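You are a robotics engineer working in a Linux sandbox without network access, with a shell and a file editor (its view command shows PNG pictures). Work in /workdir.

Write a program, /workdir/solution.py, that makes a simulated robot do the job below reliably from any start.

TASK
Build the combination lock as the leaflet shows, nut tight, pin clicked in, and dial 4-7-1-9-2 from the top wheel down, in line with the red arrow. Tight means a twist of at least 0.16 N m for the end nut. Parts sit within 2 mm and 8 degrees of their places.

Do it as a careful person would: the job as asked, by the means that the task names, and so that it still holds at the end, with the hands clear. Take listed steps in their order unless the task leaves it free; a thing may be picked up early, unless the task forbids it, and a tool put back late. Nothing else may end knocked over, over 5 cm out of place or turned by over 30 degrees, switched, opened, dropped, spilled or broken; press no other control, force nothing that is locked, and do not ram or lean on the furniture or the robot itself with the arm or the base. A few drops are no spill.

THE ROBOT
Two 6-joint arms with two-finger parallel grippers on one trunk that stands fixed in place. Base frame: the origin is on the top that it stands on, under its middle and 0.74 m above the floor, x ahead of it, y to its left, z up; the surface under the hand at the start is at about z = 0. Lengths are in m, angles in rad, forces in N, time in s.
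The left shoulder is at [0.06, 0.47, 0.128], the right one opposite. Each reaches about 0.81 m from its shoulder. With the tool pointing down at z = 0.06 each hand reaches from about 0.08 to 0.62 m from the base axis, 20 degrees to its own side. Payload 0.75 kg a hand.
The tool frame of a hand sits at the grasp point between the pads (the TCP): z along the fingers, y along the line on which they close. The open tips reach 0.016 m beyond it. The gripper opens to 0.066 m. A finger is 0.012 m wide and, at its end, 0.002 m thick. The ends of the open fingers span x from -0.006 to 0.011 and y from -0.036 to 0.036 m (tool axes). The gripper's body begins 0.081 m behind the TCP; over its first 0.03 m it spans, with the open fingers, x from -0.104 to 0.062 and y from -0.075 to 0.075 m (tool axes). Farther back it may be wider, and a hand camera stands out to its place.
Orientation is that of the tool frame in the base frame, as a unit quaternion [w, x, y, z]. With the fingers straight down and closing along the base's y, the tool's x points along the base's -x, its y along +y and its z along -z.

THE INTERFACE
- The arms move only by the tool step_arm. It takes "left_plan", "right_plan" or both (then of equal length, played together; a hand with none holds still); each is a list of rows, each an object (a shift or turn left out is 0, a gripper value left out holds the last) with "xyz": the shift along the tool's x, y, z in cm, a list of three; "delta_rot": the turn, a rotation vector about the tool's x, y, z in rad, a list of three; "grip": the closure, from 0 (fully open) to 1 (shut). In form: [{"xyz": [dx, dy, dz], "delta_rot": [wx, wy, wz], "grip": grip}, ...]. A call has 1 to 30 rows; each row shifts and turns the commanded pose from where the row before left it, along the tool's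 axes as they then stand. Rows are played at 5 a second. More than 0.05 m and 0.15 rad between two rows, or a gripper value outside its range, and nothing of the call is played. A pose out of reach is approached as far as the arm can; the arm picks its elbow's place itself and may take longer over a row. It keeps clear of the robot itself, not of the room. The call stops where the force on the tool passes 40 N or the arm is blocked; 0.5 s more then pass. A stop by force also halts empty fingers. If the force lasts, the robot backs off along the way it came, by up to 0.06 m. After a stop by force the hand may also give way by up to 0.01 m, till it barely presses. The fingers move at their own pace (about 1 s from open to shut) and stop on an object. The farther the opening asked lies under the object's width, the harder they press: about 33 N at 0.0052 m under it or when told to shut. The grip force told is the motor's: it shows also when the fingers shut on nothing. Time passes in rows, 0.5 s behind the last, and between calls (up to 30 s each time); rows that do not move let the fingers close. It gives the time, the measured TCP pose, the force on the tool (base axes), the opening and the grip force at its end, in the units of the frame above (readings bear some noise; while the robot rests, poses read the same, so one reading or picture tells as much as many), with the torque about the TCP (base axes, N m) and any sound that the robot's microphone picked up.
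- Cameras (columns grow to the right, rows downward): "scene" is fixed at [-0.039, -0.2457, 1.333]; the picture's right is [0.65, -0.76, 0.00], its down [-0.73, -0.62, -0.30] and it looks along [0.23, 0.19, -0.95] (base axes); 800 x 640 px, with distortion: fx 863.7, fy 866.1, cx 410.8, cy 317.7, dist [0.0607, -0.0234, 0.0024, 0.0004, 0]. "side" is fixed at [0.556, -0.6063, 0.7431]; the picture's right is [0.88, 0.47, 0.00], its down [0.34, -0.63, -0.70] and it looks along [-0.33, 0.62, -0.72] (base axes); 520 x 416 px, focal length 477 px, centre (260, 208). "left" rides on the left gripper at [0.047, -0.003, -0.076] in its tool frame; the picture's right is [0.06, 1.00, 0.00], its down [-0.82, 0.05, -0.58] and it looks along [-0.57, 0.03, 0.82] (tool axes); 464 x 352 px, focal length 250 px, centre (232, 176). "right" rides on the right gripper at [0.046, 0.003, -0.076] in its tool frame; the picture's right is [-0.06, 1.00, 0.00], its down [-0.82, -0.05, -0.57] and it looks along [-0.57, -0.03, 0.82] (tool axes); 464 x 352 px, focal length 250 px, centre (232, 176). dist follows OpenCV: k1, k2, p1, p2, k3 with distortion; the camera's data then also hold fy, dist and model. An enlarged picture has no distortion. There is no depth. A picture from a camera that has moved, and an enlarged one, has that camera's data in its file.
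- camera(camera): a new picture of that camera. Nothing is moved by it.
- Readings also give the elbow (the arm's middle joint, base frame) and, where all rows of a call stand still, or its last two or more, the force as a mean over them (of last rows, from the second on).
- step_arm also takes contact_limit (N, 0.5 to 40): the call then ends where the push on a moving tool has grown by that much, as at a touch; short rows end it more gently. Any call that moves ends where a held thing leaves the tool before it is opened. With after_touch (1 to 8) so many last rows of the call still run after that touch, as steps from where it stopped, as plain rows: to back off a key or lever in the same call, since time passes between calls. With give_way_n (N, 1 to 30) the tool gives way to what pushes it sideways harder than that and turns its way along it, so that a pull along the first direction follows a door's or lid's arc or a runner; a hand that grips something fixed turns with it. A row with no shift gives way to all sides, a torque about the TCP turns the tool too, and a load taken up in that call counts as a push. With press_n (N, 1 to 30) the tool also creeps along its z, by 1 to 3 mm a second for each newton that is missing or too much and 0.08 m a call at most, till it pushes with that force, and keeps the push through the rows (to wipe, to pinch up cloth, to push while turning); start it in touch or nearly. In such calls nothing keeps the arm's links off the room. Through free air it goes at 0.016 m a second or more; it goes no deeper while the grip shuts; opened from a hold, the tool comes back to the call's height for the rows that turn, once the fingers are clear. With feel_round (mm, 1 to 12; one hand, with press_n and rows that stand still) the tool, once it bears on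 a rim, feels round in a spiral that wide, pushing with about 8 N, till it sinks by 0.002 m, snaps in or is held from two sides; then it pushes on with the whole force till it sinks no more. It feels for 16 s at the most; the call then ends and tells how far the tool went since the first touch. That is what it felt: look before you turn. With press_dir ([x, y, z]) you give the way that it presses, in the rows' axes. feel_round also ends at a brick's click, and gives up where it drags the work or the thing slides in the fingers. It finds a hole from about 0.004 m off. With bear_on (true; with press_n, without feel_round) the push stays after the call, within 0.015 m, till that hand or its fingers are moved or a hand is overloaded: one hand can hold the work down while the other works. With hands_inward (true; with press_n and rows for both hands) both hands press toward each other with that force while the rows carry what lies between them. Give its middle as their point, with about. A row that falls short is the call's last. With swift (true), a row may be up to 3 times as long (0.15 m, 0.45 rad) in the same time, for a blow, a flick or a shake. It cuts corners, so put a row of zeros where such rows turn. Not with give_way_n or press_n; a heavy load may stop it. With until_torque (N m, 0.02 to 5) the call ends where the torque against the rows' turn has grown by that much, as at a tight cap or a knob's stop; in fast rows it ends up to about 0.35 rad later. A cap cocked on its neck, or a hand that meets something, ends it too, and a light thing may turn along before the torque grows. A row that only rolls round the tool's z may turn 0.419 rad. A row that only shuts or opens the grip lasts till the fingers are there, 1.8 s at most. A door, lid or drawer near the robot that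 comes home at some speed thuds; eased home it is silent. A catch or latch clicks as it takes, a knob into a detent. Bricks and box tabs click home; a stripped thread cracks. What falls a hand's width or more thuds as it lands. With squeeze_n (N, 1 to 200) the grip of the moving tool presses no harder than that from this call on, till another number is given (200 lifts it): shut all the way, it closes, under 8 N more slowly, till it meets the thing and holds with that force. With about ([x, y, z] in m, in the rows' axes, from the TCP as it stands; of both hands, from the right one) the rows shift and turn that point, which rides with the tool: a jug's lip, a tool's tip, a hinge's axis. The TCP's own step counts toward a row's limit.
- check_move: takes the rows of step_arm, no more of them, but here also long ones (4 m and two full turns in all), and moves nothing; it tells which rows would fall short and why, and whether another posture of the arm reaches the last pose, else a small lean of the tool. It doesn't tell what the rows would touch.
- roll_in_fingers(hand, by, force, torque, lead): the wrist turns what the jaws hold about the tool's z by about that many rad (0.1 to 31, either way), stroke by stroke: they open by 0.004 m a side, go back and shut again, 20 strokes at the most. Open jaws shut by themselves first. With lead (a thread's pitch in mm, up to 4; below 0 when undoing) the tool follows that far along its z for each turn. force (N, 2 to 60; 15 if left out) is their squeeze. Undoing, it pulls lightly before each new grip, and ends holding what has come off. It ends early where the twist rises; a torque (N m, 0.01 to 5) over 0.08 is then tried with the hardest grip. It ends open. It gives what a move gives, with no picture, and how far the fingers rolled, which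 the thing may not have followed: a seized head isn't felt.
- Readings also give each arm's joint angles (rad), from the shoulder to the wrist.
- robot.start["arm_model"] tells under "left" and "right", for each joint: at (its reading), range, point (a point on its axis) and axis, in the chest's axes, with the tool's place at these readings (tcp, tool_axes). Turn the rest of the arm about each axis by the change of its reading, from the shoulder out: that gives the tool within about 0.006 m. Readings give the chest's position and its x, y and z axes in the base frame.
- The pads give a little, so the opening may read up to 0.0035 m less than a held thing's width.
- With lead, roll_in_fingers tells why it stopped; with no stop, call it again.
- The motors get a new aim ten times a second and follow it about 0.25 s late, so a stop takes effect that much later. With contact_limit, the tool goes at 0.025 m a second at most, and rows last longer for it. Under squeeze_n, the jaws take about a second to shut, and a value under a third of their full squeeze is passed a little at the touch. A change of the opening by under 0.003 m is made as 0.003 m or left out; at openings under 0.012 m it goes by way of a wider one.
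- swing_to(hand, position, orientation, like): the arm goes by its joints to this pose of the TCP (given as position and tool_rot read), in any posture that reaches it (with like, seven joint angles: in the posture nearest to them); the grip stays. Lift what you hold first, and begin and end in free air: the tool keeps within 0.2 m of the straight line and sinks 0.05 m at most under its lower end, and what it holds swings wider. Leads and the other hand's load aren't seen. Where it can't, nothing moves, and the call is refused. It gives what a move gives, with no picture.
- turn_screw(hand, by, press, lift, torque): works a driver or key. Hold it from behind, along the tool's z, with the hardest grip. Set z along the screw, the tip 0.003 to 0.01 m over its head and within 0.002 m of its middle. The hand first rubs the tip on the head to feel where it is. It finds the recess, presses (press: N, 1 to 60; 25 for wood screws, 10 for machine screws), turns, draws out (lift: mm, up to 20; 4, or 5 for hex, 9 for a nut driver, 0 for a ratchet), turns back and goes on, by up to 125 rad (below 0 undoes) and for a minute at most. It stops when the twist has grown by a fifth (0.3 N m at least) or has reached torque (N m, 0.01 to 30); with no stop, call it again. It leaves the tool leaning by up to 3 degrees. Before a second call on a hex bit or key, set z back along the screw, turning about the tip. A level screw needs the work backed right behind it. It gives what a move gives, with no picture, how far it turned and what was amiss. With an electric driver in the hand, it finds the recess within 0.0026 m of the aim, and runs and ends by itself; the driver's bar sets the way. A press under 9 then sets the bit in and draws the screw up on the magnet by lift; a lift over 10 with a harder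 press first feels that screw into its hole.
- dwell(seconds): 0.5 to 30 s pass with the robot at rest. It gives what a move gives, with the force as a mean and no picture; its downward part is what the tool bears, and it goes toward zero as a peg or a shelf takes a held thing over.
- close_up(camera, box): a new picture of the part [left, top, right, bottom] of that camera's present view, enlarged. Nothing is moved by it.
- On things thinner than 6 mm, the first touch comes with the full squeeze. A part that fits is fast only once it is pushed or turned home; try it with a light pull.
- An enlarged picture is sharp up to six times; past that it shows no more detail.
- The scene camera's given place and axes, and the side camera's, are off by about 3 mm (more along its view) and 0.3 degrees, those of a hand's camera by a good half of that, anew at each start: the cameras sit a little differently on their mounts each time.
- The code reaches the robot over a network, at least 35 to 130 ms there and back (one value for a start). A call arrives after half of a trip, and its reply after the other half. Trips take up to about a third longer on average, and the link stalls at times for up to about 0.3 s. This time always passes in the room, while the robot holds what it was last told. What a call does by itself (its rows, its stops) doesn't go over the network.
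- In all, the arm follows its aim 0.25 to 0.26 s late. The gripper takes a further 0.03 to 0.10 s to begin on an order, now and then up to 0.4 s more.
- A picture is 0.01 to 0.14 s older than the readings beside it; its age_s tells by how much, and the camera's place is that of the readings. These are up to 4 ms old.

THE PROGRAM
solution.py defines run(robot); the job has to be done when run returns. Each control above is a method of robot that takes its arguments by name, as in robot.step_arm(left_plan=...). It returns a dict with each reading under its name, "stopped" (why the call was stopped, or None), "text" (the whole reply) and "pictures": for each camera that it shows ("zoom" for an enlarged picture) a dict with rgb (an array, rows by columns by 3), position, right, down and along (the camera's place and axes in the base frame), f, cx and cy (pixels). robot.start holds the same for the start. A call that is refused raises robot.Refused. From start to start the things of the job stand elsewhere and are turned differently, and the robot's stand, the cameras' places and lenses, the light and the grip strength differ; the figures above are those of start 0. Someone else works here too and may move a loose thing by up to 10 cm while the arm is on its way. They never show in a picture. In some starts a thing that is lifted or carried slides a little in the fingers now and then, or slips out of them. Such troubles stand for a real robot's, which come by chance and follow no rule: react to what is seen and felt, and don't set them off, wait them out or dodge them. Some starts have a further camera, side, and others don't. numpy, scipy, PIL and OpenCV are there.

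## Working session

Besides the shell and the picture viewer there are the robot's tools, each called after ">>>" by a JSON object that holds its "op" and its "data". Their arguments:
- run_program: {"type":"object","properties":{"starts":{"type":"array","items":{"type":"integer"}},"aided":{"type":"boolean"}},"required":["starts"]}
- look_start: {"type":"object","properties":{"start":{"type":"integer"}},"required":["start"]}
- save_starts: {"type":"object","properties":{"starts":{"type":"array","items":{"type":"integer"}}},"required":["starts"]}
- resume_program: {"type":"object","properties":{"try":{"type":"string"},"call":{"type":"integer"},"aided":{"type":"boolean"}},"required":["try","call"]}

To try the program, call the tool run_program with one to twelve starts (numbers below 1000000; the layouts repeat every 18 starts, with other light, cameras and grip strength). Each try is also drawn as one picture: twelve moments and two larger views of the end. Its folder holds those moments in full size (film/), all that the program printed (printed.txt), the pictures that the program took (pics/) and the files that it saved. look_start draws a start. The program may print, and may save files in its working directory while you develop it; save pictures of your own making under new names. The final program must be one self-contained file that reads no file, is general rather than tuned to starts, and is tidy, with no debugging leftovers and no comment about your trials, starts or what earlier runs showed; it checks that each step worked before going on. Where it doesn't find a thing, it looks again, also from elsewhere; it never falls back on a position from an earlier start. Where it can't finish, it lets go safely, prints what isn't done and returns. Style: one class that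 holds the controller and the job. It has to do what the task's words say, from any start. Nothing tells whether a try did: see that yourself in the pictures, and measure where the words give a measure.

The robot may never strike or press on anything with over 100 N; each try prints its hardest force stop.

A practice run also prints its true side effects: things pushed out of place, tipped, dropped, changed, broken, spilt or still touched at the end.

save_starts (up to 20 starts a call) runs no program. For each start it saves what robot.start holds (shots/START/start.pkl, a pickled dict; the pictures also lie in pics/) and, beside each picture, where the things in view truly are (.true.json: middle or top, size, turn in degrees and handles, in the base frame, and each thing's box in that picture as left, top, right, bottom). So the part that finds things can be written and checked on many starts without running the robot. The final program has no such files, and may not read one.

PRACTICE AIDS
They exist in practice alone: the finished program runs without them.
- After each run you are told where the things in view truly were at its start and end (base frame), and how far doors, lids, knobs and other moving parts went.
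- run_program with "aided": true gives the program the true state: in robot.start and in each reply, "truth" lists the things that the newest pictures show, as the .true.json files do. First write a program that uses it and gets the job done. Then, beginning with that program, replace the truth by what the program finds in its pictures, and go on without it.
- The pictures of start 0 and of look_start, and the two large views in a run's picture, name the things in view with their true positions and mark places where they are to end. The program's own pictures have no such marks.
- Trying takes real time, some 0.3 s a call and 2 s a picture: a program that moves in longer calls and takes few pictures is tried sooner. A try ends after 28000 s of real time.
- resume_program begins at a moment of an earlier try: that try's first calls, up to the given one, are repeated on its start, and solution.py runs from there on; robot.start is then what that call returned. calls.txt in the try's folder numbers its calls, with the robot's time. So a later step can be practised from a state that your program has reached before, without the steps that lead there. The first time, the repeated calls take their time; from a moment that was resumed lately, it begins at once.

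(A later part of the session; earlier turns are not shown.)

```bash
cd /workdir && cat src_backup5/30_survey.py src_backup5/35_digits.py; diff src_backup5/20_things.py src/20_things.py; diff src_backup5/30_survey.py src/30_survey.py
```

```text
# ---------------------------------------------------------------- finding things on the table

TABLE = np.array([[-0.16, -0.62], [0.72, 0.62]])
FLAT_FIT = np.array([0.01, 0.01, 0.5 * MM, 0.01, 0.01, 0.2])
SEATED = 3.0
LEAFLET_DISC = np.array([30, -135, 42]) * MM


def leaflet_shape(eye):
    """The leaflet on its easel, from the middle of its foot."""
    corners = [(0, -210, 1), (0, 210, 1), (193, 210, 265), (193, -210, 265)]
    return np.vstack([line(corners[k - 1], corners[k], 30 if k else 15) for k in range(4)]), []


def stand_shape(eye):
    """The pin's stand; of its sides, the edges that face away are hidden."""
    posts = [line((x, y, 2), (x, y, 32), 4) for x in (-28, 28) for y in (-30, 30)]
    return np.vstack([rectangle(28, 30, 33.5), rectangle(28, 30, 0.5)] + posts), [block(27.7, 29.7, 0, 33.2)]


def crop(view, point, extent):
    """The part of a view within extent of a point."""
    half = extent / np.linalg.norm(point - view.frame[:3, 3]) * view.focal[0]
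    low = np.clip(project(view, point) - half, 0, view.size - 16).astype(int)
    high = np.clip(project(view, point) + half, low + 16, view.size).astype(int)
    cut = (slice(low[1], high[1]), slice(low[0], high[0]))
    return Record(**{**vars(view), "rgb": view.rgb[cut], "tone": view.tone[cut], "free": view.free[cut],
                     "centre": view.centre - low, "size": high - low})


def from_above(view, height, cell):
    """The view laid on a level plane: its points, their colours, and which of them are seen."""
    rays = np.c_[(view.size * [[0, 0], [1, 0], [0, 1], [1, 1]] - view.centre) / view.focal, np.ones(4)]
    rays = rays @ view.frame[:3, :3].T
    corners = view.frame[:2, 3] + rays[:, :2] * (height - view.frame[2, 3]) / np.minimum(rays[:, 2:], -0.05)
    low = np.clip(corners.min(0), TABLE[0], TABLE[1] - 0.02)
    high = np.clip(corners.max(0), low + 0.02, TABLE[1])
    grid = np.stack(np.meshgrid(np.arange(low[0], high[0], cell), np.arange(low[1], high[1], cell), height), -1)[:, :, 0]
    pixels = project(view, grid)
    return Record(grid=grid, tone=sample(view.tone, pixels), free=in_sight(view, pixels).astype(np.uint8))


def table_colour(view):
    plan = from_above(view, 0.0, 0.01)
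    middle = (plan.free > 0) & (abs(plan.grid[..., 0] - 0.22) < 0.2) & (abs(plan.grid[..., 1]) < 0.38)
    return np.median(plan.tone[middle] if middle.sum() > 50 else view.tone.reshape(-1, 3), 0)


def tint(view, tone):
    """Red, green and blue as shares of the table's."""
    return np.moveaxis((tone / view.table) ** 2, -1, 0)


def tint_at(view, frame, curves):
    return tint(view, np.median(sample(view.tone, project(view, carry(frame, curves[:, :3]))[None]), (0, 1)))


def is_red(red, green, blue):
    return (red > 1.8 * green) & (red > 0.25)


def is_green(red, green, blue):
    return (green > 1.18 * red) & (blue < 1.35 * green) & (green > 0.3)


def has_colour(kind, red, green, blue):
    grey = (blue > 0.85 * red) & (blue < 2 * red)
    return {"hub": grey & (green > 0.58), "wheel": grey & (green < 0.7), "nut": grey & (green > 0.3),
            "collar": blue > 2.1 * red, "pin": red > 1.4 * green}[kind]


def roundness(plan):
    """How much each cell, of one millimetre, looks like the middle of a ring."""
    field, angles = edge_field(plan, 1), np.arange(24) * np.pi / 12
    return np.max([np.mean([np.roll(field[k % 12], (-round(radius * np.sin(a)), -round(radius * np.cos(a))), (0, 1))
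                            for k, a in enumerate(angles)], 0) for radius in (17, 15, 11)], 0)


def likely_spots(views, height, size, least, colour=None):
    """Places with a patch of that colour and size (mm), or else a ring, each with the view that shows it best."""
    found, spots = [], []
    for view in views:
        plan = from_above(view, height, MM)
        if colour is None:
            score = roundness(plan)
        else:
            score = cv2.GaussianBlur((colour(*tint(view, plan.tone)) * plan.free).astype(np.float32), (0, 0), size / 3)
        peaks = (score > least) & (score == cv2.dilate(score, np.ones((size, size))))
        found += list(zip(score[peaks], plan.grid[peaks]))
    for _, spot in sorted(found, key=lambda item: -item[0]):
        if all(np.linalg.norm(spot - other) > size / 2 * MM for other in spots):
            spots.append(spot)
    return [(min(views, key=lambda view: abs(project(view, spot) / view.size - 0.5).max()), spot) for spot in spots]


def fit_flat(view, shape, foot, yaws, extent, reach):
    """Fits a thing that stands level near foot."""
    near = crop(view, foot + [0, 0, extent / 4], extent)
    start, _ = search_shape(near, shape, [upright(foot, yaw) for yaw in yaws], reach, 1)
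    ray = start[:3, 3] - view.frame[:3, 3]
    start = upright(view.frame[:3, 3] + ray * (foot[2] - view.frame[2, 3]) / ray[2], yaw_of(start))
    fit = fit_shape([near], shape, start, FLAT_FIT, widths=(4, 3, 2, 2))
    fit.frame = upright(np.r_[fit.frame[:2, 3], foot[2]], yaw_of(fit.frame))
    return fit


def best_fit(fits, least):
    return max((fit for fit in fits if fit.support > least), key=lambda fit: fit.support, default=Record(frame=None)).frame


def find_lock(views):
    fits = [fit_flat(view, lock_shape(0), spot * [1, 1, 0], np.linspace(-1.5, 1.5, 31), 0.14, 0.055)
            for view, spot in likely_spots(views, 0.01, 80, 0.08, is_green)[:3]]
    return best_fit(fits, 0.5)


def find_leaflet(whole, views):
    fits = [fit_shape([whole], leaflet_shape, upright(spot, yaw) @ pose(-LEAFLET_DISC), FLAT_FIT, widths=(8, 6, 4, 3, 2))
            for _, spot in likely_spots(views, LEAFLET_DISC[2], 20, 0.3, is_red)[:3] for yaw in np.linspace(-0.5, 0.5, 17)]
    frame = best_fit(fits, 0.42)
    return None if frame is None else upright(np.r_[frame[:2, 3], 0], yaw_of(frame))


def find_stand(views):
    """The stand, found by the pin's head over it."""
    fits = [fit_flat(view, stand_shape, spot * [1, 1, 0], np.arange(24) * np.pi / 24, 0.07, 0.012)
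            for view, spot in likely_spots(views, 0.07, 20, 0.15, is_red)[:4]]
    return best_fit(fits, 0.5)


def find_rings(views, wanted, clear):
    """The rings on the table, as many of each kind as wanted lists, at places that are clear."""
    found = []
    for view, spot in likely_spots(views, 8 * MM, 25, 0.2):
        foot = spot * [1, 1, 0]
        around = tint_at(view, pose(foot), circle(27, 0))
        if not clear(foot) or not 0.45 < around[1] < 1.8 or abs(np.log(around[2] / around[0])) > 0.17:
            continue
        fits = []
        for kind, radius in (("hub", 12.8), ("wheel", 14), ("collar", 12.5), ("nut", 10)):
            yaws = np.arange(12) * np.pi / 12 if kind == "hub" else [0]
            fit = fit_flat(view, PARTS[kind].shape, foot, yaws, 0.04, 0.009)
            if has_colour(kind, *tint_at(view, fit.frame, circle(radius, 1.5 if kind == "hub" else 8))):
                fits.append(Record(kind=kind, frame=fit.frame, support=fit.support, surveyed=True))
        found += sorted(fits, key=lambda fit: fit.support)[-1:]
    parts = []
    for part in sorted(found, key=lambda part: -part.support):
        if (part.support > 0.6 and sum(other.kind == part.kind for other in parts) < wanted.count(part.kind)
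                and all(np.linalg.norm(part.frame[:3, 3] - other.frame[:3, 3]) > 0.022 for other in parts)):
            parts.append(part)
    return parts


def find_mounted(view, lock, count):
    """The height (mm) at which the next part sits or hangs on the spindle, or None."""
    kind, seat, fits = STACK[count], SEATS[count], []
    around = project(view, carry(lock, circle(72, 0)[:, :3]))
    seen = in_sight(view, around)
    view.table = np.median(sample(view.tone, around[None])[0][seen | ~seen.any()], 0)
    face = {"hub": circle(13.3, 1.5), "wheel": circle(14, 8), "collar": circle(13, 8), "nut": circle(11, 10),
            "pin": circle(3, 75)}[kind]
    for height in np.arange(seat, SPINDLE_TOP + 1, 4):
        shape = PARTS[kind].shape if kind == "pin" else threaded(PARTS[kind].shape, height)
        play = 0.7 * MM if height == seat else 2 * MM
        fit = fit_shape([view], shape, lock @ upright([0, 0, height * MM]), [play, play, 2 * MM, 0.02, 0.02, 0.3],
                        widths=(5, 4, 3, 2, 2))
        shown = unhidden(face, shape(Z_AXIS)[1], carry(invert(fit.frame), view.frame[:3, 3]))
        colours = tint(view, sample(view.tone, project(view, carry(fit.frame, face[:, :3]))[None])[0])
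        fit.frame = invert(lock) @ fit.frame
        fit.support *= np.sum(has_colour(kind, *colours) & shown) > 0.7 * shown.sum()
        fit.support += 0.1 * (abs(fit.frame[2, 3] / MM - seat) < SEATED)
        fits.append(fit)
    frame = best_fit(fits, 0.6)
    return None if frame is None else frame[2, 3] / MM


# ---------------------------------------------------------------- reading the wheels
# A wheel's x axis points at its 0.

CODE = (2, 9, 1, 7, 4)  # from the lowest wheel up
DIGIT_ANGLE, DIGIT_ROW = 36, 0.25
DIALLED = np.radians(180 - DIGIT_ANGLE * np.array(CODE))
# A wheel runs freely on its hub round every twelfth of a turn and binds in between,
# so it is put on within the free stretch that its digit lies in.
FREE_RUNNING = DIALLED - wrap(DIALLED, np.pi / 6)
MOUNTED = DIALLED + np.radians([8, 4, 6, 12, -6])
STACK_PLAY = np.array([1 * MM, 1 * MM, 0.5 * MM, 0.015, 0.015, 0.008])


def stack_shape(eye):
    """The finished stack with its arrow; it has some play in its socket."""
    curves = [flanks(eye, 17, 44, 104, 24), circle(16.8, 104.7, 40), circle(17, 97.2, 40), circle(14.5, 115, 40),
              flanks(eye, 9, 117, 136, 8)] + [line(ARROW[k - 1], ARROW[k], 6) for k in range(3)]
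    return np.vstack(curves), [tube(0, 16.5, 0, 104.4), tube(0, 14.2, 0, 114.7), tube(0, 8.7, 0, 137)]


def digit_band():
    """A wheel's face unrolled counterclockwise from the middle of its 0, a degree to a column."""
    band = np.zeros((34, 360), np.float32)
    for digit in range(10):
        glyph = cv2.putText(np.zeros((160, 160), np.uint8), str(digit), (20, 135), cv2.FONT_HERSHEY_SIMPLEX, 5, 255, 23)
        x, y, width, height = cv2.boundingRect(glyph)
        glyph = cv2.resize(glyph[y:y + height, x:x + width], (15, 26), interpolation=cv2.INTER_AREA) / 255
        if digit == 1:
            glyph = np.pad(cv2.resize(glyph, (9, 26)), ((0, 0), (1, 5)))
            glyph[-4:, 1:] = 1
        band[4:30, np.arange(-7, 8) + DIGIT_ANGLE * digit] = glyph
    return band


def wheel_scores(view, frame):
    """How well the face of a wheel at frame fits each turn, in degrees, about that frame's axis."""
    eye, slack = carry(invert(frame), view.frame[:3, 3]) / MM, 12
    degrees = int(np.degrees(np.arctan2(eye[1], eye[0]))) + np.arange(-60, 61)
    heights = 4.25 - (np.arange(34 + 2 * slack) - 16.5 - slack) * DIGIT_ROW
    out = np.c_[np.cos(np.radians(degrees)), np.sin(np.radians(degrees)), np.zeros(len(degrees))]
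    pixels = project(view, carry(frame, (17 * out + heights[:, None, None] * Z_AXIS) * MM))
    facing = np.sum(unit(eye[:2] - 17 * out[:, :2]) * out[:, :2], 1)
    weight = (in_sight(view, pixels) * np.clip(2 * facing - 0.4, 0, 1)).astype(np.float32)

    def detail(strip):
        return cv2.GaussianBlur(strip, (0, 0), 1.0) - cv2.GaussianBlur(strip, (0, 0), 9, sigmaY=0.5)
    seen, band = detail(sample(view.tone, pixels).mean(2)), detail(np.tile(digit_band(), 3))[3:-3, 360:840]
    scores = []
    for shift in range(2 * slack + 1):
        part, share = (layer[shift + 3:shift + 31] for layer in (seen, weight))
        power = cv2.matchTemplate(band * band, share, cv2.TM_CCORR) * np.sum(share * part * part)
        match = cv2.matchTemplate(band, share * part, cv2.TM_CCORR) / np.sqrt(np.maximum(power, 1e-3))
        scores.append(match[0] * min(share.mean() / 0.15, 1))
    return np.max(scores, 0)[(degrees[0] - np.arange(360)) % 360]


def best_turn(scores):
    """The turn that the scores of some views speak for, or None where they leave doubt."""
    total = np.sum(scores, 0)
    best = np.argmax(total)
    rival = total[abs(wrap(np.arange(360) - best, 360)) > 18].max()
    return wrap(np.radians(best)) if total[best] - rival > 0.1 and total[best] > 0.55 * len(scores) else None


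def turned_to_digits(view, frame, known):
    """A wheel's frame, turned as its digits show; a turn that is known already counts for something."""
    degrees = wrap(np.arange(360), 360)
    scores = wheel_scores(view, frame) + 0.06 * known * (abs(degrees) < 15)
    return frame @ upright([0, 0, 0], np.radians(degrees[scores.argmax()]) * (scores.max() > 0.6))
23c23
<     return np.vstack([circle(15, 1.4), circle(10.8, 3.0, 20), circle(10.8, 10.8, 40),
---
>     return np.vstack([circle(15, 1.4 if eye[2] > 0 else 0.2), circle(10.8, 3.0, 20), circle(10.8, 10.8, 40),
75c75
< # opening: for the grasp; leans: of the hand that mounts it
---
> # opening: for the grasp; leans: of the hand that mounts it; waist: height at which it is widest
78c78
<     "hub": Record(shape=hub_shape, radius=15, height=11, width=21.6, tips=2.6, opening=28, leans=RING_LEANS),
---
>     "hub": Record(shape=hub_shape, radius=15, height=11, width=21.6, tips=2.6, opening=28, leans=RING_LEANS, waist=1),
80c80
<                     opening=46, leans=RING_LEANS),
---
>                     opening=46, leans=RING_LEANS, waist=4),
82c82
<                      opening=46, leans=RING_LEANS),
---
>                      opening=46, leans=RING_LEANS, waist=4),
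84c84
<                   opening=42, leans=(0.0,)),
---
>                   opening=42, leans=(0.0,), waist=5),
86c86,105
<                   leans=RING_LEANS + (-0.55, -0.75))}
---
>                   leans=RING_LEANS + (-0.55, -0.75), waist=60)}
> 
> 
> # A part has a kind and a frame; a stray one has fallen and lies in any attitude.
> 
> def waist(part):
>     return carry(part.frame, [0, 0, PARTS[part.kind].waist * MM])
> 
> 
> def underside(kind, frame):
>     """The height of a part's lowest point."""
>     return frame[2, 3] + (min(frame[2, 2], 0) * PARTS[kind].height - np.hypot(*frame[:2, 2]) * PARTS[kind].radius) * MM
> 
> 
> def turned_over(kind, frame):
>     return frame @ pose([0, 0, PARTS[kind].height * MM], DOWN)
> 
> 
> def opening_for(part):
>     return 2 * PARTS[part.kind].radius + 12 if part.stray else PARTS[part.kind].opening
6a7
> STRAY_FIT = np.array([0.01, 0.01, 0.01, 0.2, 0.2, 0.2])
146c147
<                 fits.append(Record(kind=kind, frame=fit.frame, support=fit.support, surveyed=True))
---
>                 fits.append(Record(kind=kind, frame=fit.frame, support=fit.support, surveyed=True, stray=False))
153a155,178
> 
> 
> def fit_stray(view, kind, spot, reach):
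>     """Fits of a part in any attitude that has its waist near spot."""
>     part, near, fits = PARTS[kind], crop(view, spot, reach + (PARTS[kind].height + 20) * MM), []
>     shrink = max(1, int(0.6 * MM * view.focal[0] / np.linalg.norm(spot - view.frame[:3, 3])))
>     for tilt in {"pin": [90], "hub": range(0, 181, 20)}.get(kind, range(0, 91, 18)):
>         angles = itertools.product(range(0, 360, 5 if kind == "pin" else 20), [tilt], range(0, 180, 36 if kind == "hub" else 180))
>         frames = [pose(spot, axes) @ pose([0, 0, -part.waist * MM])
>                   for axes in Rotation.from_euler("ZYZ", list(angles), degrees=True).as_matrix()]
>         start, _ = search_shape(near, part.shape, frames, reach, shrink)
>         fits.append(fit_shape([near], part.shape, start, STRAY_FIT, widths=np.linspace(4 * shrink, 2, 8)))
>     return fits
> 
> 
> def find_stray(views, earlier, kind, clear):
>     """A fallen part, sought at clear places where the table has changed since the earlier views; or None."""
>     changes = []
>     for view, before in zip(views, earlier):
>         gain = np.median(view.tone / before.tone, (0, 1)).astype(np.float32)
>         changes.append(Record(**{**vars(view), "tone": view.tone - gain * before.tone, "table": 1, "view": view}))
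>     spots = likely_spots(changes, 0.012, 25, 0.35, lambda *squares: sum(squares) > 1.5)
>     frame = best_fit([fit for change, spot in spots[:30] if clear(spot) for fit in fit_stray(change.view, kind, spot, 0.015)], 0.5)
>     return None if frame is None else Record(kind=kind, frame=frame, surveyed=True, stray=True)
```

```bash
cd /workdir && sed -n 1,470p src_backup5/40_class.py
```

```text
# ---------------------------------------------------------------- the controller and the job

TRAVEL_HEIGHT = 0.19
TRUNK = ([(x, y, z, 30) for x in (-20, 20) for y in (-20, 20) for z in (0, 26)]
         + [(28 - 0.316 * z, 0, z, 20) for z in range(40, 600, 20)])
DEAD_BAND = np.array([5, 12, 5, 2.5, 1.3, 7]) * 1e-3
LEAST_STEP = np.array([5, 12, 5, 0, 0, 8]) * 1e-3
AWKWARD = 1.6
PECKS = [(0, 0, 0), (0, 0, 0), (0.9, 0, 0.03), (-0.9, 0, -0.03), (0, 1.2, 0.05), (0, -1.2, -0.05), (0, 0, 0),
         (1.6, 0.8, -0.02), (-1.6, -0.8, 0.02), (0, 0, 0.08), (0, 0, -0.08)]
LOOSE_FIT = np.array([0.01, 0.01, 0.01, 0.08, 0.08, 0.2])
VIEW_NOISE = np.array([0.2 * MM] * 3 + [0.003] * 3)
WIDE, ENTRY_TIPS, NUT_TIPS = 50.0, 128.0, (106.3, 110.8)
TIGHT, TIGHT_AIM, ROLL_LAG = 0.16, 0.25, 0.012
DIAL_AIM, DIAL_LIMIT = np.radians(3.2), np.radians(5.5)


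class LockBuilder:
    def __init__(self, robot):
        self.robot = robot
        self.arms = [self.make_arm(name) for name in ("left", "right")]
        self.lock = self.leaflet = self.stand = None
        self.loose, self.count = [], 0

    def make_arm(self, name):
        start = self.robot.start
        arm = Record(name=name, chain=make_chain(start["arm_model"][name], start["chest position"]),
                     errors=np.zeros(len(ERROR_SPREAD)), sag=np.zeros(6), sightings=[], held=None, tried=[],
                     lock=None, knows_lock=False, parked=None, heard="", lens=make_view(start["pictures"][name]))
        self.note(arm, start)
        arm.aim, arm.mount = arm.read, invert(arm.read) @ arm.lens.frame
        return arm

    # ------------------------------------------------------------ moving an arm

    def note(self, arm, reply):
        w, x, y, z = reply[arm.name + "_tool_rot"]
        arm.read = pose(reply[arm.name + "_position"], Rotation.from_quat([x, y, z, w]).as_matrix())
        arm.joints = np.array(reply[arm.name + "_joint angles"])[arm.chain.used]
        arm.gap = reply[arm.name + "_finger_gap"] / MM
        arm.force = np.array(reply[arm.name + "_contact_force"])
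        arm.torque = -np.dot(reply[arm.name + "_wrist_torque"], arm.read[:3, 2])
        arm.heard += str(reply.get("heard") or "")

    def tool(self, arm, read=None):
        """Where the tool, or a frame that rides with it, truly is."""
        correction = forward(arm.chain, arm.joints, arm.errors)[0] @ invert(forward(arm.chain, arm.joints)[0])
        return correction @ (arm.read if read is None else read)

    def play(self, arm, frames, opening=None, **options):
        """Commands the tool through frames; tells whether it went without a stop."""
        arm.parked = None
        for first in range(0, len(frames), 30):
            rows = plan_rows(arm.aim, frames[first:first + 30])
            if opening is not None:
                rows[0]["grip"] = float(np.clip(1 - opening / FULL_OPENING, 0, 1))
            reply = self.robot.step_arm(**{arm.name + "_plan": rows}, **options)
            self.note(arm, reply)
            arm.aim = frames[first + len(rows) - 1]
            if reply["stopped"] or any("out of reach" in key for key in reply):
                arm.aim, arm.sag = arm.read, np.zeros(6)
                return False
        return True

    def grip(self, arm, opening):
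        self.play(arm, [arm.aim], opening)

    def holds(self, arm):
        return arm.held is not None and abs(arm.gap - PARTS[arm.held.kind].width) < 4.5

    def roll(self, arm, angle, step=0.4, **options):
        """Rolls the tool about its own axis, clockwise as seen from behind; tells whether it went without a stop."""
        count, sag = int(abs(angle) / step) + 1, arm.sag
        free = self.play(arm, [arm.aim @ upright([0, 0, 0], angle * (k + 1) / count) for k in range(count)], **options)
        arm.sag = sag
        return free

    def drive(self, arm, path, opening=None, **options):
        """Leads the joints along path; their aims run ahead by what weight and friction take."""
        start, way, aims = arm.joints, np.zeros(6), []
        for before, joints in zip([start] + path, path):
            way = np.where(abs(joints - before) > 2e-4, np.sign(joints - before), way)
            aims.append(joints + arm.sag + way * DEAD_BAND)
        if not self.play(arm, [forward(arm.chain, aim)[0] for aim in aims], opening, **options):
            return False
        lead = aims[-1] - arm.joints
        moved = (abs(arm.joints - start) > 0.0015) & (way != 0)
        sag = np.where(moved, lead - way * DEAD_BAND, np.clip(arm.sag, lead - DEAD_BAND, lead + DEAD_BAND))
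        arm.sag = np.clip(arm.sag + (0.5 if len(path) < 6 else 0.8) * (sag - arm.sag), -0.06, 0.06)
        return True

    def steer(self, arm, goal, pace=0.015, **options):
        """One straight move to goal; stiff joints that would barely move rest, and the wrist makes up for them."""
        here, residue = self.tool(arm), invert(forward(arm.chain, arm.joints)[0]) @ arm.read
        path = [arm.joints]
        for frame in straight(here, offset(goal, here), pace):
            path.append(inverse(arm.chain, frame @ invert(residue), path[-1], arm.errors))
            if path[-1] is None:
                return False
        change = path[-1] - arm.joints
        tool, jacobian = forward(arm.chain, path[-1], arm.errors)
        climbing = abs(goal[2, 3] - here[2, 3]) > 1.5 * MM
        resting = (abs(change) < LEAST_STEP) & ~(climbing & (abs(jacobian[2] * change) > 0.9 * MM))
        point = (FINGERTIPS if arm.held is None else arm.held.frame)[:3, 3]
        jacobian[:3] += np.cross(jacobian[3:].T, tool[:3, :3] @ point).T
        jacobian *= np.array([1, 1, 0.3, 0.02, 0.02, 0.05])[:, None]
        instead = -change * resting
        instead[~resting] = np.linalg.lstsq(jacobian[:, ~resting], -jacobian @ instead, rcond=None)[0]
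        return self.drive(arm, [joints + instead * k / (len(path) - 1) for k, joints in enumerate(path)][1:], **options)

    def settle(self, arm, goal, within=0.6 * MM, tries=6):
        """Brings the tool sideways onto goal, at the height that it has."""
        for _ in range(tries):
            miss = self.miss(arm, goal)
            if np.linalg.norm(miss[:2]) < within and abs(miss[3:]).max() < 0.025:
                return True
            self.steer(arm, lift(goal, -miss[2]))
        return False

    def miss(self, arm, goal):
        """What lies between the tool and goal, at the held part or else at the fingertips."""
        point = pose((FINGERTIPS if arm.held is None else arm.held.frame)[:3, 3])
        return offset(goal @ point, self.tool(arm) @ point)

    def lower(self, arm, goal, stride=0.012, patience=4.5 * MM):
        """Goes down to goal until it is there or lags by more than patience; gives the height left."""
        height, lag, sag = -self.miss(arm, goal)[2], 0.0, arm.sag
        while height > 1.6 * MM and lag < patience and (arm.held is None or self.holds(arm)):
            step = min(stride, height)
            if not self.steer(arm, lift(goal, height - step), pace=stride / 2):
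                break
            before, height = height, -self.miss(arm, goal)[2]
            if before - height > 0.5 * step:
                lag, sag = 0.0, arm.sag
            else:
                lag += step - (before - height)
        arm.sag = sag
        return -self.miss(arm, goal)[2]

    def rise(self, arm, height):
        """Goes straight up by at least height, as far as the arm reaches."""
        start = self.tool(arm)
        for _ in range(3 if height else 0):
            extra = height + 3 * MM
            while extra > 4 * MM and stretch(arm.chain, lift(start, extra)) > 0.985:
                extra -= 3 * MM
            self.steer(arm, lift(start, extra), pace=0.012)
            if self.tool(arm)[2, 3] > start[2, 3] + min(height, extra - 3 * MM) - 2 * MM:
                break

    # ------------------------------------------------------------ keeping clear

    def lock_top(self):
        """How high (mm) the lock stands, or may stand while the pin is not known to be elsewhere."""
        about = self.loose + [arm.held for arm in self.arms if arm.held is not None]
        if self.count == len(STACK):
            return SEATS[-1] + PARTS["pin"].height
        return SPINDLE_TOP + 50 * (STACK[self.count] == "pin" and all(part.kind != "pin" for part in about))

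    def obstacles(self, arm, but=None):
        """What a hand must keep clear of, as balls; whatever is behind the leaflet is a huge one."""
        top, wide = self.lock_top(), SEATS[min(self.count, 11)] + (8 if self.count > 11 else 0)
        groups = [(np.eye(4), TRUNK)]
        if arm.lock is not None:
            groups.append((arm.lock, [(0, 0, z, 18 if z < wide else 9) for z in np.arange(top - 7, 20, -6)]
                           + [(x, y, 10, 13) for x in (-12, 12) for y in (-12, 12)]
                           + [(x, y, 4, 9) for x in (-27, -9, 9, 27) for y in (-45, -27, -9, 9, 27, 45)]))
        if self.leaflet is not None:
            groups.append((self.leaflet, [(193 * s, y, 265 * s, 8) for s in np.linspace(0, 1, 17)
                                          for y in np.linspace(-210, 210, 22)]))
            groups.append((upright(carry(self.leaflet, [0.185, 0, 0]), yaw_of(self.lock)), [(5e4, 0, 0, 5e4)]))
        if self.stand is not None:
            groups.append((self.stand, [(x, y, 18, 17) for x in (-17, 0, 17) for y in (-17, 0, 17)]))
        for part in self.loose:
            if part is not but:
                ring = [(12 * np.cos(a), 12 * np.sin(a), 4, 6) for a in np.arange(8) * np.pi / 4]
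                groups.append((part.frame, [(0, 0, z, 10) for z in (45, 55, 67)] if part.kind == "pin" else ring))
        return np.vstack([np.c_[carry(frame, MM * np.array(balls)[:, :3]), MM * np.array(balls)[:, 3]]
                          for frame, balls in groups])

    def outline_boxes(self, arm):
        middles, halves = hand_boxes(arm.gap)
        if arm.held is None:
            return middles, halves
        part = PARTS[arm.held.kind]
        return (np.vstack([middles, carry(arm.held.frame, [0, 0, part.height / 2 * MM])]),
                np.vstack([halves, MM * np.array([part.radius, part.radius, part.height / 2])]))

    def raised(self, arm, tool, radius, aside):
        """The joints for a high, upright pose toward tool, but turned outward by aside and within radius."""
        direction = bearing(arm.chain, tool[:3, 3]) + aside * np.sign(arm.chain.shoulder[1])
        radius = min(np.linalg.norm(tool[:2, 3] - arm.chain.shoulder[:2]), radius)
        spot = np.r_[arm.chain.shoulder[:2] + radius * np.array([np.cos(direction), np.sin(direction)]), TRAVEL_HEIGHT]
        for share in (1.0, 0.8):
            yaw = direction + share * wrap(np.arctan2(-tool[0, 1], tool[1, 1]) - direction)
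            joints = posture(arm.chain, tool_pose(spot, yaw, 0), arm.errors)
            if joints is not None:
                return joints
        return None

    def route(self, arm, stations):
        """Joint readings, one for each row, through stations."""
        path = [arm.joints]
        for station in stations:
            start = path[-1]
            sweep = np.linalg.norm(forward(arm.chain, (start + station) / 2)[1][:3] @ (station - start))
            turning = np.linalg.norm(forward(arm.chain, (start + station) / 2)[1][3:] @ (station - start))
            count = int(np.ceil(max(sweep / 0.03, turning / 0.1, abs(station - start).max() / 0.13, 1)))
            path += [start + (station - start) * (k + 1) / count for k in range(count)]
        return path[1:]

    def allowed(self, arm, frames):
        every = -(-len(frames) // 28)
        rows = plan_rows(arm.aim, frames[-2::-every][::-1] + frames[-1:])
        return "every row is in reach" in self.robot.check_move(**{arm.name + "_plan": rows})["text"]

    def ways(self, arm, goal):
        """Paths to goal: those with ample room, the shortest first, and then the tight ones."""
        end, here = posture(arm.chain, goal, arm.errors), self.tool(arm)
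        if end is None:
            return
        boxes, balls = self.outline_boxes(arm), self.obstacles(arm)
        wanted = min(0.02, clearance(here, boxes, balls) - 2 * MM, clearance(goal, boxes, balls) - 2 * MM)
        floor = min(here[2, 3], goal[2, 3]) - 5 * MM
        over = [posture(arm.chain, lift(frame, 0.04), arm.errors) if stretch(arm.chain, lift(frame, 0.04)) < 0.975
                else None for frame in (here, goal)]
        detours = ([over[0], self.raised(arm, here, radius, aside), self.raised(arm, goal, radius, aside), over[1]]
                   for aside in (0, 0.1, 0.2) for radius in (0.48, 0.38, 0.28, 0.53))
        tight = []
        for way in itertools.chain([[], over], detours):
            path = self.route(arm, [station for station in way if station is not None] + [end])
            tools = [forward(arm.chain, joints, arm.errors)[0] for joints in path]
            room = min(clearance(tool, boxes, balls) for tool in tools)
            lack = max(wanted - room, floor - min(tool[2, 3] for tool in tools))
            if lack <= 0:
                yield path
            elif room > min(wanted, 0):
                tight.append((lack, path))
        yield from (path for _, path in sorted(tight, key=lambda option: option[0]))

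    def travel(self, arm, goal, opening=None, descent=0.0):
        """Goes to goal by a clear way, if it may descend from there; tells whether it did.

        Where a way is cut short, it goes back along it and tries the next."""
        start, holding = arm.joints, self.holds(arm)
        for path in itertools.islice(self.ways(arm, goal), 6):
            frames = [forward(arm.chain, joints + arm.sag)[0] for joints in path]
            if self.allowed(arm, frames + [lift(frames[-1], -descent)] * (descent > 0)):
                if self.drive(arm, [(arm.joints + path[0]) / 2] + path + path[-1:], opening):
                    return True
                reached = np.argmin(np.linalg.norm(path - arm.joints, axis=1))
                if self.holds(arm) != holding or not self.drive(arm, path[:reached][::-1] + [start]):
                    break
        return False

    def park(self, arm, swing=0.45):
        """Folds the arm back beside its shoulder, turned outward by swing."""
        if arm.parked == swing:
            return
        self.back_out(arm)
        directions = [swing * np.sign(arm.chain.shoulder[1])]
        if self.leaflet is None:
            directions.insert(0, bearing(arm.chain, arm.read[:3, 3]))
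        for direction in directions:
            spot = arm.chain.shoulder[:2] + 0.2 * np.array([np.cos(direction), np.sin(direction)])
            if not self.travel(arm, tool_pose(np.r_[spot, 0.23], direction, 0)):
                raise RuntimeError("the %s arm finds no free way back" % arm.name)
        arm.parked = swing

    def make_room(self, arm):
        for other in self.arms:
            if other is not arm and other.parked is None:
                self.park(other)

    # ------------------------------------------------------------ hand cameras and what they teach about the arm

    def look(self, arm, target, extent):
        """A hand's picture of what lies within extent of target; the fingers are masked."""
        arm.lens.frame = self.tool(arm, arm.read @ arm.mount) @ nudge(np.eye(4), arm.errors[12:])
        depth = carry(invert(arm.lens.frame), target)[2]
        half = arm.lens.size / 2 * np.clip(extent / depth * arm.lens.focal[1] / (arm.lens.size[1] / 2), 0.25, 1)
        middle = np.clip(project(arm.lens, target), half, arm.lens.size - half)
        box = np.r_[middle - half, middle + half].round().tolist()
        view = make_view(self.robot.close_up(camera=arm.name, box=box)["pictures"]["zoom"])
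        arm.read = view.frame @ invert(arm.mount)
        view.joints, view.mount = arm.joints, invert(forward(arm.chain, arm.joints)[0]) @ view.frame
        self.place_view(arm, view)
        for side in (1, -1):
            hide(view, carry(view.tool, finger_corners(arm.gap, side)))
        return view

    def place_view(self, arm, view):
        camera = forward(arm.chain, view.joints, arm.errors)[0] @ view.mount
        view.frame, view.tool = camera @ nudge(np.eye(4), arm.errors[12:]), camera @ invert(arm.mount)

    def learn(self, arm, view, fit, truth, spread):
        """Takes in that the thing of fit is at truth ("lock", "tool" or a pose) and refits the arm's errors."""
        local = invert(view.frame) @ fit.frame
        noise = fit.covariance + np.diag(VIEW_NOISE ** 2 + np.square(spread))
        arm.sightings.append(Record(joints=view.joints, mount=view.mount, local=local, truth=truth,
                                    weight=np.linalg.inv(noise)))
        prior = np.r_[ERROR_SPREAD, 0.002, 0.002, 0.03] ** -2
        for sweep in range(3):
            drift = np.zeros(3) if arm.lock is None else offset(arm.lock, self.lock)[[0, 1, 5]]
            information, pull = np.diag(prior), -prior * np.r_[arm.errors, drift]
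            for sighting in arm.sightings:
                miss, rows = self.explain(arm, sighting)
                fresh = sweep == 0 and sighting is arm.sightings[-1] and len(arm.sightings) < 8
                trust = 1 if fresh else 1 / (1 + miss @ sighting.weight @ miss / 30)
                information += trust * rows.T @ sighting.weight @ rows
                pull += trust * rows.T @ sighting.weight @ miss
            step = np.linalg.solve(information, pull)
            arm.errors = arm.errors + step[:-3]
            if arm.lock is not None:
                arm.lock = nudge(arm.lock, np.r_[step[-3:-1], 0, 0, 0, step[-1]])
        self.place_view(arm, view)
        return view.frame @ local

    def explain(self, arm, sighting):
        """How far a sighting is from the truth, and how that changes with the errors and the lock's place."""
        tool, jacobian = forward(arm.chain, sighting.joints, arm.errors)
        camera = tool @ sighting.mount @ nudge(np.eye(4), arm.errors[12:])
        seen, axes = camera @ sighting.local, camera[:3, :3]
        rows = np.zeros((6, len(arm.errors) + 3))
        rows[:3, 12:15], rows[3:, 15:18] = axes, axes
        rows[:3, 15:18] = np.cross(axes.T, seen[:3, 3] - camera[:3, 3]).T
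        if isinstance(sighting.truth, str) and sighting.truth == "tool":
            return offset(tool @ sighting.mount @ invert(arm.mount), seen), rows
        rows[:, :6] = jacobian
        rows[:3, :6] += np.cross(jacobian[3:].T, seen[:3, 3] - tool[:3, 3]).T
        rows[:, 6:9] = rows[:, [1, 2, 4]] * jacobian[2, [1, 2, 4]]
        rows[:3, 9:12] = np.eye(3)
        if isinstance(sighting.truth, str):
            rows[[0, 1, 5], [18, 19, 20]] = -1
            return offset(arm.lock, seen), rows
        return offset(sighting.truth, seen), rows

    def sight_fingers(self, arm):
        view = self.look(arm, carry(self.tool(arm), [0, 0, 0]), 0.06)
        view.free[:] = 1
        shape = fingers_shape(arm.gap)
        start, _ = search_shape(view, shape, [view.tool], 0.005, 1)
        fit = fit_shape([view], shape, start, [0.003] * 3 + [0.004] * 3, view.tool)
        if fit.support > 0.5:
            self.learn(arm, view, fit, "tool", [0.3 * MM] * 3 + [0.01] * 3)

    def hide_held(self, arm, view):
        if arm.held is not None:
            part = PARTS[arm.held.kind]
            for radius, z0, z1 in ((9, 48, 75), (3.5, 0, 48)) if arm.held.kind == "pin" else ((part.radius, 0, part.height),):
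                rims = np.vstack([circle(radius, z0, 16), circle(radius, z1, 16)])
                hide(view, carry(view.tool @ arm.held.frame, rims[:, :3]))

    def sight_lock(self, arm, view, reach=0.0, more=0):
        """Finds the lock in a hand's view; gives its pose as that view shows it, or None."""
        shape, start = lock_shape(self.count + more), arm.lock
        if reach:
            guesses = [nudge(start, np.r_[0, 0, z, 0, 0, yaw]) for z in np.linspace(-reach, reach, 7) / 2
                       for yaw in np.linspace(-3 * reach, 3 * reach, 7)]
            start, _ = search_shape(view, shape, guesses, reach, 3)
        fit = fit_shape([view], shape, start, LOOSE_FIT, widths=(10, 8, 6, 5, 4, 3, 2, 2) if reach else (6, 4, 3, 2, 2))
        if fit.support < 0.55 or fit.count < 30:
            return None
        seen = self.learn(arm, view, fit, "lock", np.zeros(6))
        return fit_shape([view], shape, seen, [0.6 * MM] * 3 + [0.004] * 3, arm.lock, (3, 2, 2)).frame

    def visit_lock(self, arm, yaw, lean, back, height):
        """Brings the hand over the lock, leaning it farther where the arm is too short."""
        self.back_out(arm)
        facing = bearing(arm.chain, arm.lock[:3, 3])
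        for more in (0, 0.15, 0.3, 0.45, 0.6):
            heading = facing + yaw * np.sign(facing) * (1 - more)
            spot = arm.lock[:3, 3] + [-back * np.cos(heading), -back * np.sin(heading), height]
            goal = tool_pose(spot, heading, lean - more)
            if stretch(arm.chain, goal) < 0.97:
                return self.travel(arm, goal)
        return False

    def learn_lock(self, arm):
        """Looks at the lock from several sides, which tells the arm's errors."""
        seen, extra = 0, (self.lock_top() - SPINDLE_TOP) * MM
        for yaw, lean, back, height in ((0, -0.25, 0.03, 0.17), (-0.9, -0.1, 0.015, 0.145), (0.6, -0.2, 0.015, 0.145),
                                        (0, -0.7, 0.04, 0.13), (-0.4, 0, 0.0, 0.135), (0.3, -0.4, 0.05, 0.15)):
            if seen < 5 and self.visit_lock(arm, yaw, lean, back, height + extra):
                view = self.look(arm, carry(arm.lock, [0, 0, 0.05]), 0.09 if seen else 0.13)
                seen += self.sight_lock(arm, view, 0.012 if seen else 0.04) is not None
        arm.knows_lock = seen > 1

    def take_over(self, arm):
        """Clears the way for arm to work at the lock; tells whether it knows its way there."""
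        self.make_room(arm)
        if not arm.knows_lock:
            self.learn_lock(arm)
        return arm.knows_lock

    def stretch_at_lock(self, arm):
        return stretch(arm.chain, self.straddle_pose(arm, ENTRY_TIPS))

    def arm_for_lock(self):
        arm = min(self.arms, key=self.stretch_at_lock)
        if not (self.take_over(arm) or self.take_over(arm)):
            raise RuntimeError("the %s hand's camera does not find the lock" % arm.name)
        return arm

    def sight_mounted(self, arm):
        """The height (mm) of the next part on the spindle, or None; unless it is at its seat, seen from three sides."""
        height = None
        for stance in (None, (-0.4, -0.3, 0.03), (0.4, -0.45, 0.04)):
            if self.visit_lock(arm, *stance, (self.lock_top() + 25) * MM) if stance else self.on_axis(arm, FINGERTIPS, 200):
                view = self.look(arm, carry(arm.lock, [0, 0, 0.09 if self.count > 10 else 0.06]), 0.065)
                lock = self.sight_lock(arm, view, more=1)
                height = find_mounted(view, arm.lock if lock is None else lock, self.count) or height
            if self.seated(height):
                break
        return height

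    def seated(self, height):
        return height is not None and abs(height - SEATS[self.count]) < SEATED

    def sight_part(self, arm, part):
        """Finds a loose part from above it and notes its pose; tells whether it was there."""
        kind, reach = PARTS[part.kind], 0.035 if len(arm.sightings) < 3 else 0.02
        view = self.look(arm, carry(part.frame, [0, 0, 0.8 * kind.height * MM]), reach + 0.025)
        yaws = np.arange(12) * np.pi / 12 if part.kind == "hub" else [0]
        guesses = [nudge(part.frame, np.r_[0, 0, z, 0, 0, yaw]) for yaw in yaws for z in np.linspace(-reach, reach, 5) / 2.5]
        start, _ = search_shape(view, kind.shape, guesses, reach)
        fit = fit_shape([view], kind.shape, start, LOOSE_FIT)
        if fit.support < (0.45 if part.kind == "pin" else 0.55):
            return False
        level = part.frame[2, 3]
        truth = upright(np.r_[part.frame[:2, 3], level], yaw_of(fit.frame))
        place = 0.003 if part.surveyed else 0.1
        seen = self.learn(arm, view, fit, truth, [place, place, 0.2 * MM, 0.004, 0.004, 1])
        flat = upright(np.r_[seen[:2, 3], level], yaw_of(seen))
        part.frame = fit_shape([view], kind.shape, seen, [0.01, 0.01, 0.5 * MM, 0.005, 0.005, 0.2], flat, (3, 2, 2)).frame
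        if part.kind == "wheel":
            part.frame = turned_to_digits(self.look(arm, part.frame[:3, 3], 0.02), part.frame, not part.surveyed)
        part.frame = upright(np.r_[part.frame[:2, 3], level], yaw_of(part.frame))
        part.surveyed = False
        return True

    def sight_held(self, arm):
        """Measures how the part sits in the fingers; tells whether it is there."""
        if not self.holds(arm):
            return False
        kind = PARTS[arm.held.kind]
        middle = carry(self.tool(arm) @ arm.held.frame, [0, 0, kind.height / 2 * MM])
        view = self.look(arm, middle, 0.035 if arm.held.kind != "pin" else 0.05)
        axes = np.kron(np.eye(2), view.tool[:3, :3])
        spread = axes @ np.diag(np.square([0.003, 0.7 * MM, 0.003, 0.015, 0.08, 0.1])) @ axes.T
        known, shape = view.tool @ arm.held.frame, kind.shape
        place = carry(invert(arm.lock), known[:3, 3]) / MM
        on_spindle = np.hypot(*place[:2]) < 8 and place[2] < SPINDLE_TOP - 9
        if on_spindle:
            shape = threaded(shape, place[2])
        fit = fit_shape([view], shape, known, spread)
        if fit.support < (0.45 if on_spindle else 0.7):
            guesses = [nudge(known, axes @ np.r_[0, 0, z, 0, tilt, 0]) for z in (-0.004, 0, 0.004) for tilt in (-0.3, 0, 0.3)]
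            start, _ = search_shape(view, shape, guesses, 0.012)
            other = fit_shape([view], shape, start, 4 * spread)
            fit = other if other.support > fit.support + 0.05 else fit
        if fit.support < (0.4 if on_spindle else 0.45):
            return False
        arm.held.frame = invert(view.tool) @ (turned_to_digits(view, fit.frame, True) if arm.held.kind == "wheel"
                                              else fit.frame)
        return True

    # ------------------------------------------------------------ picking and placing
```

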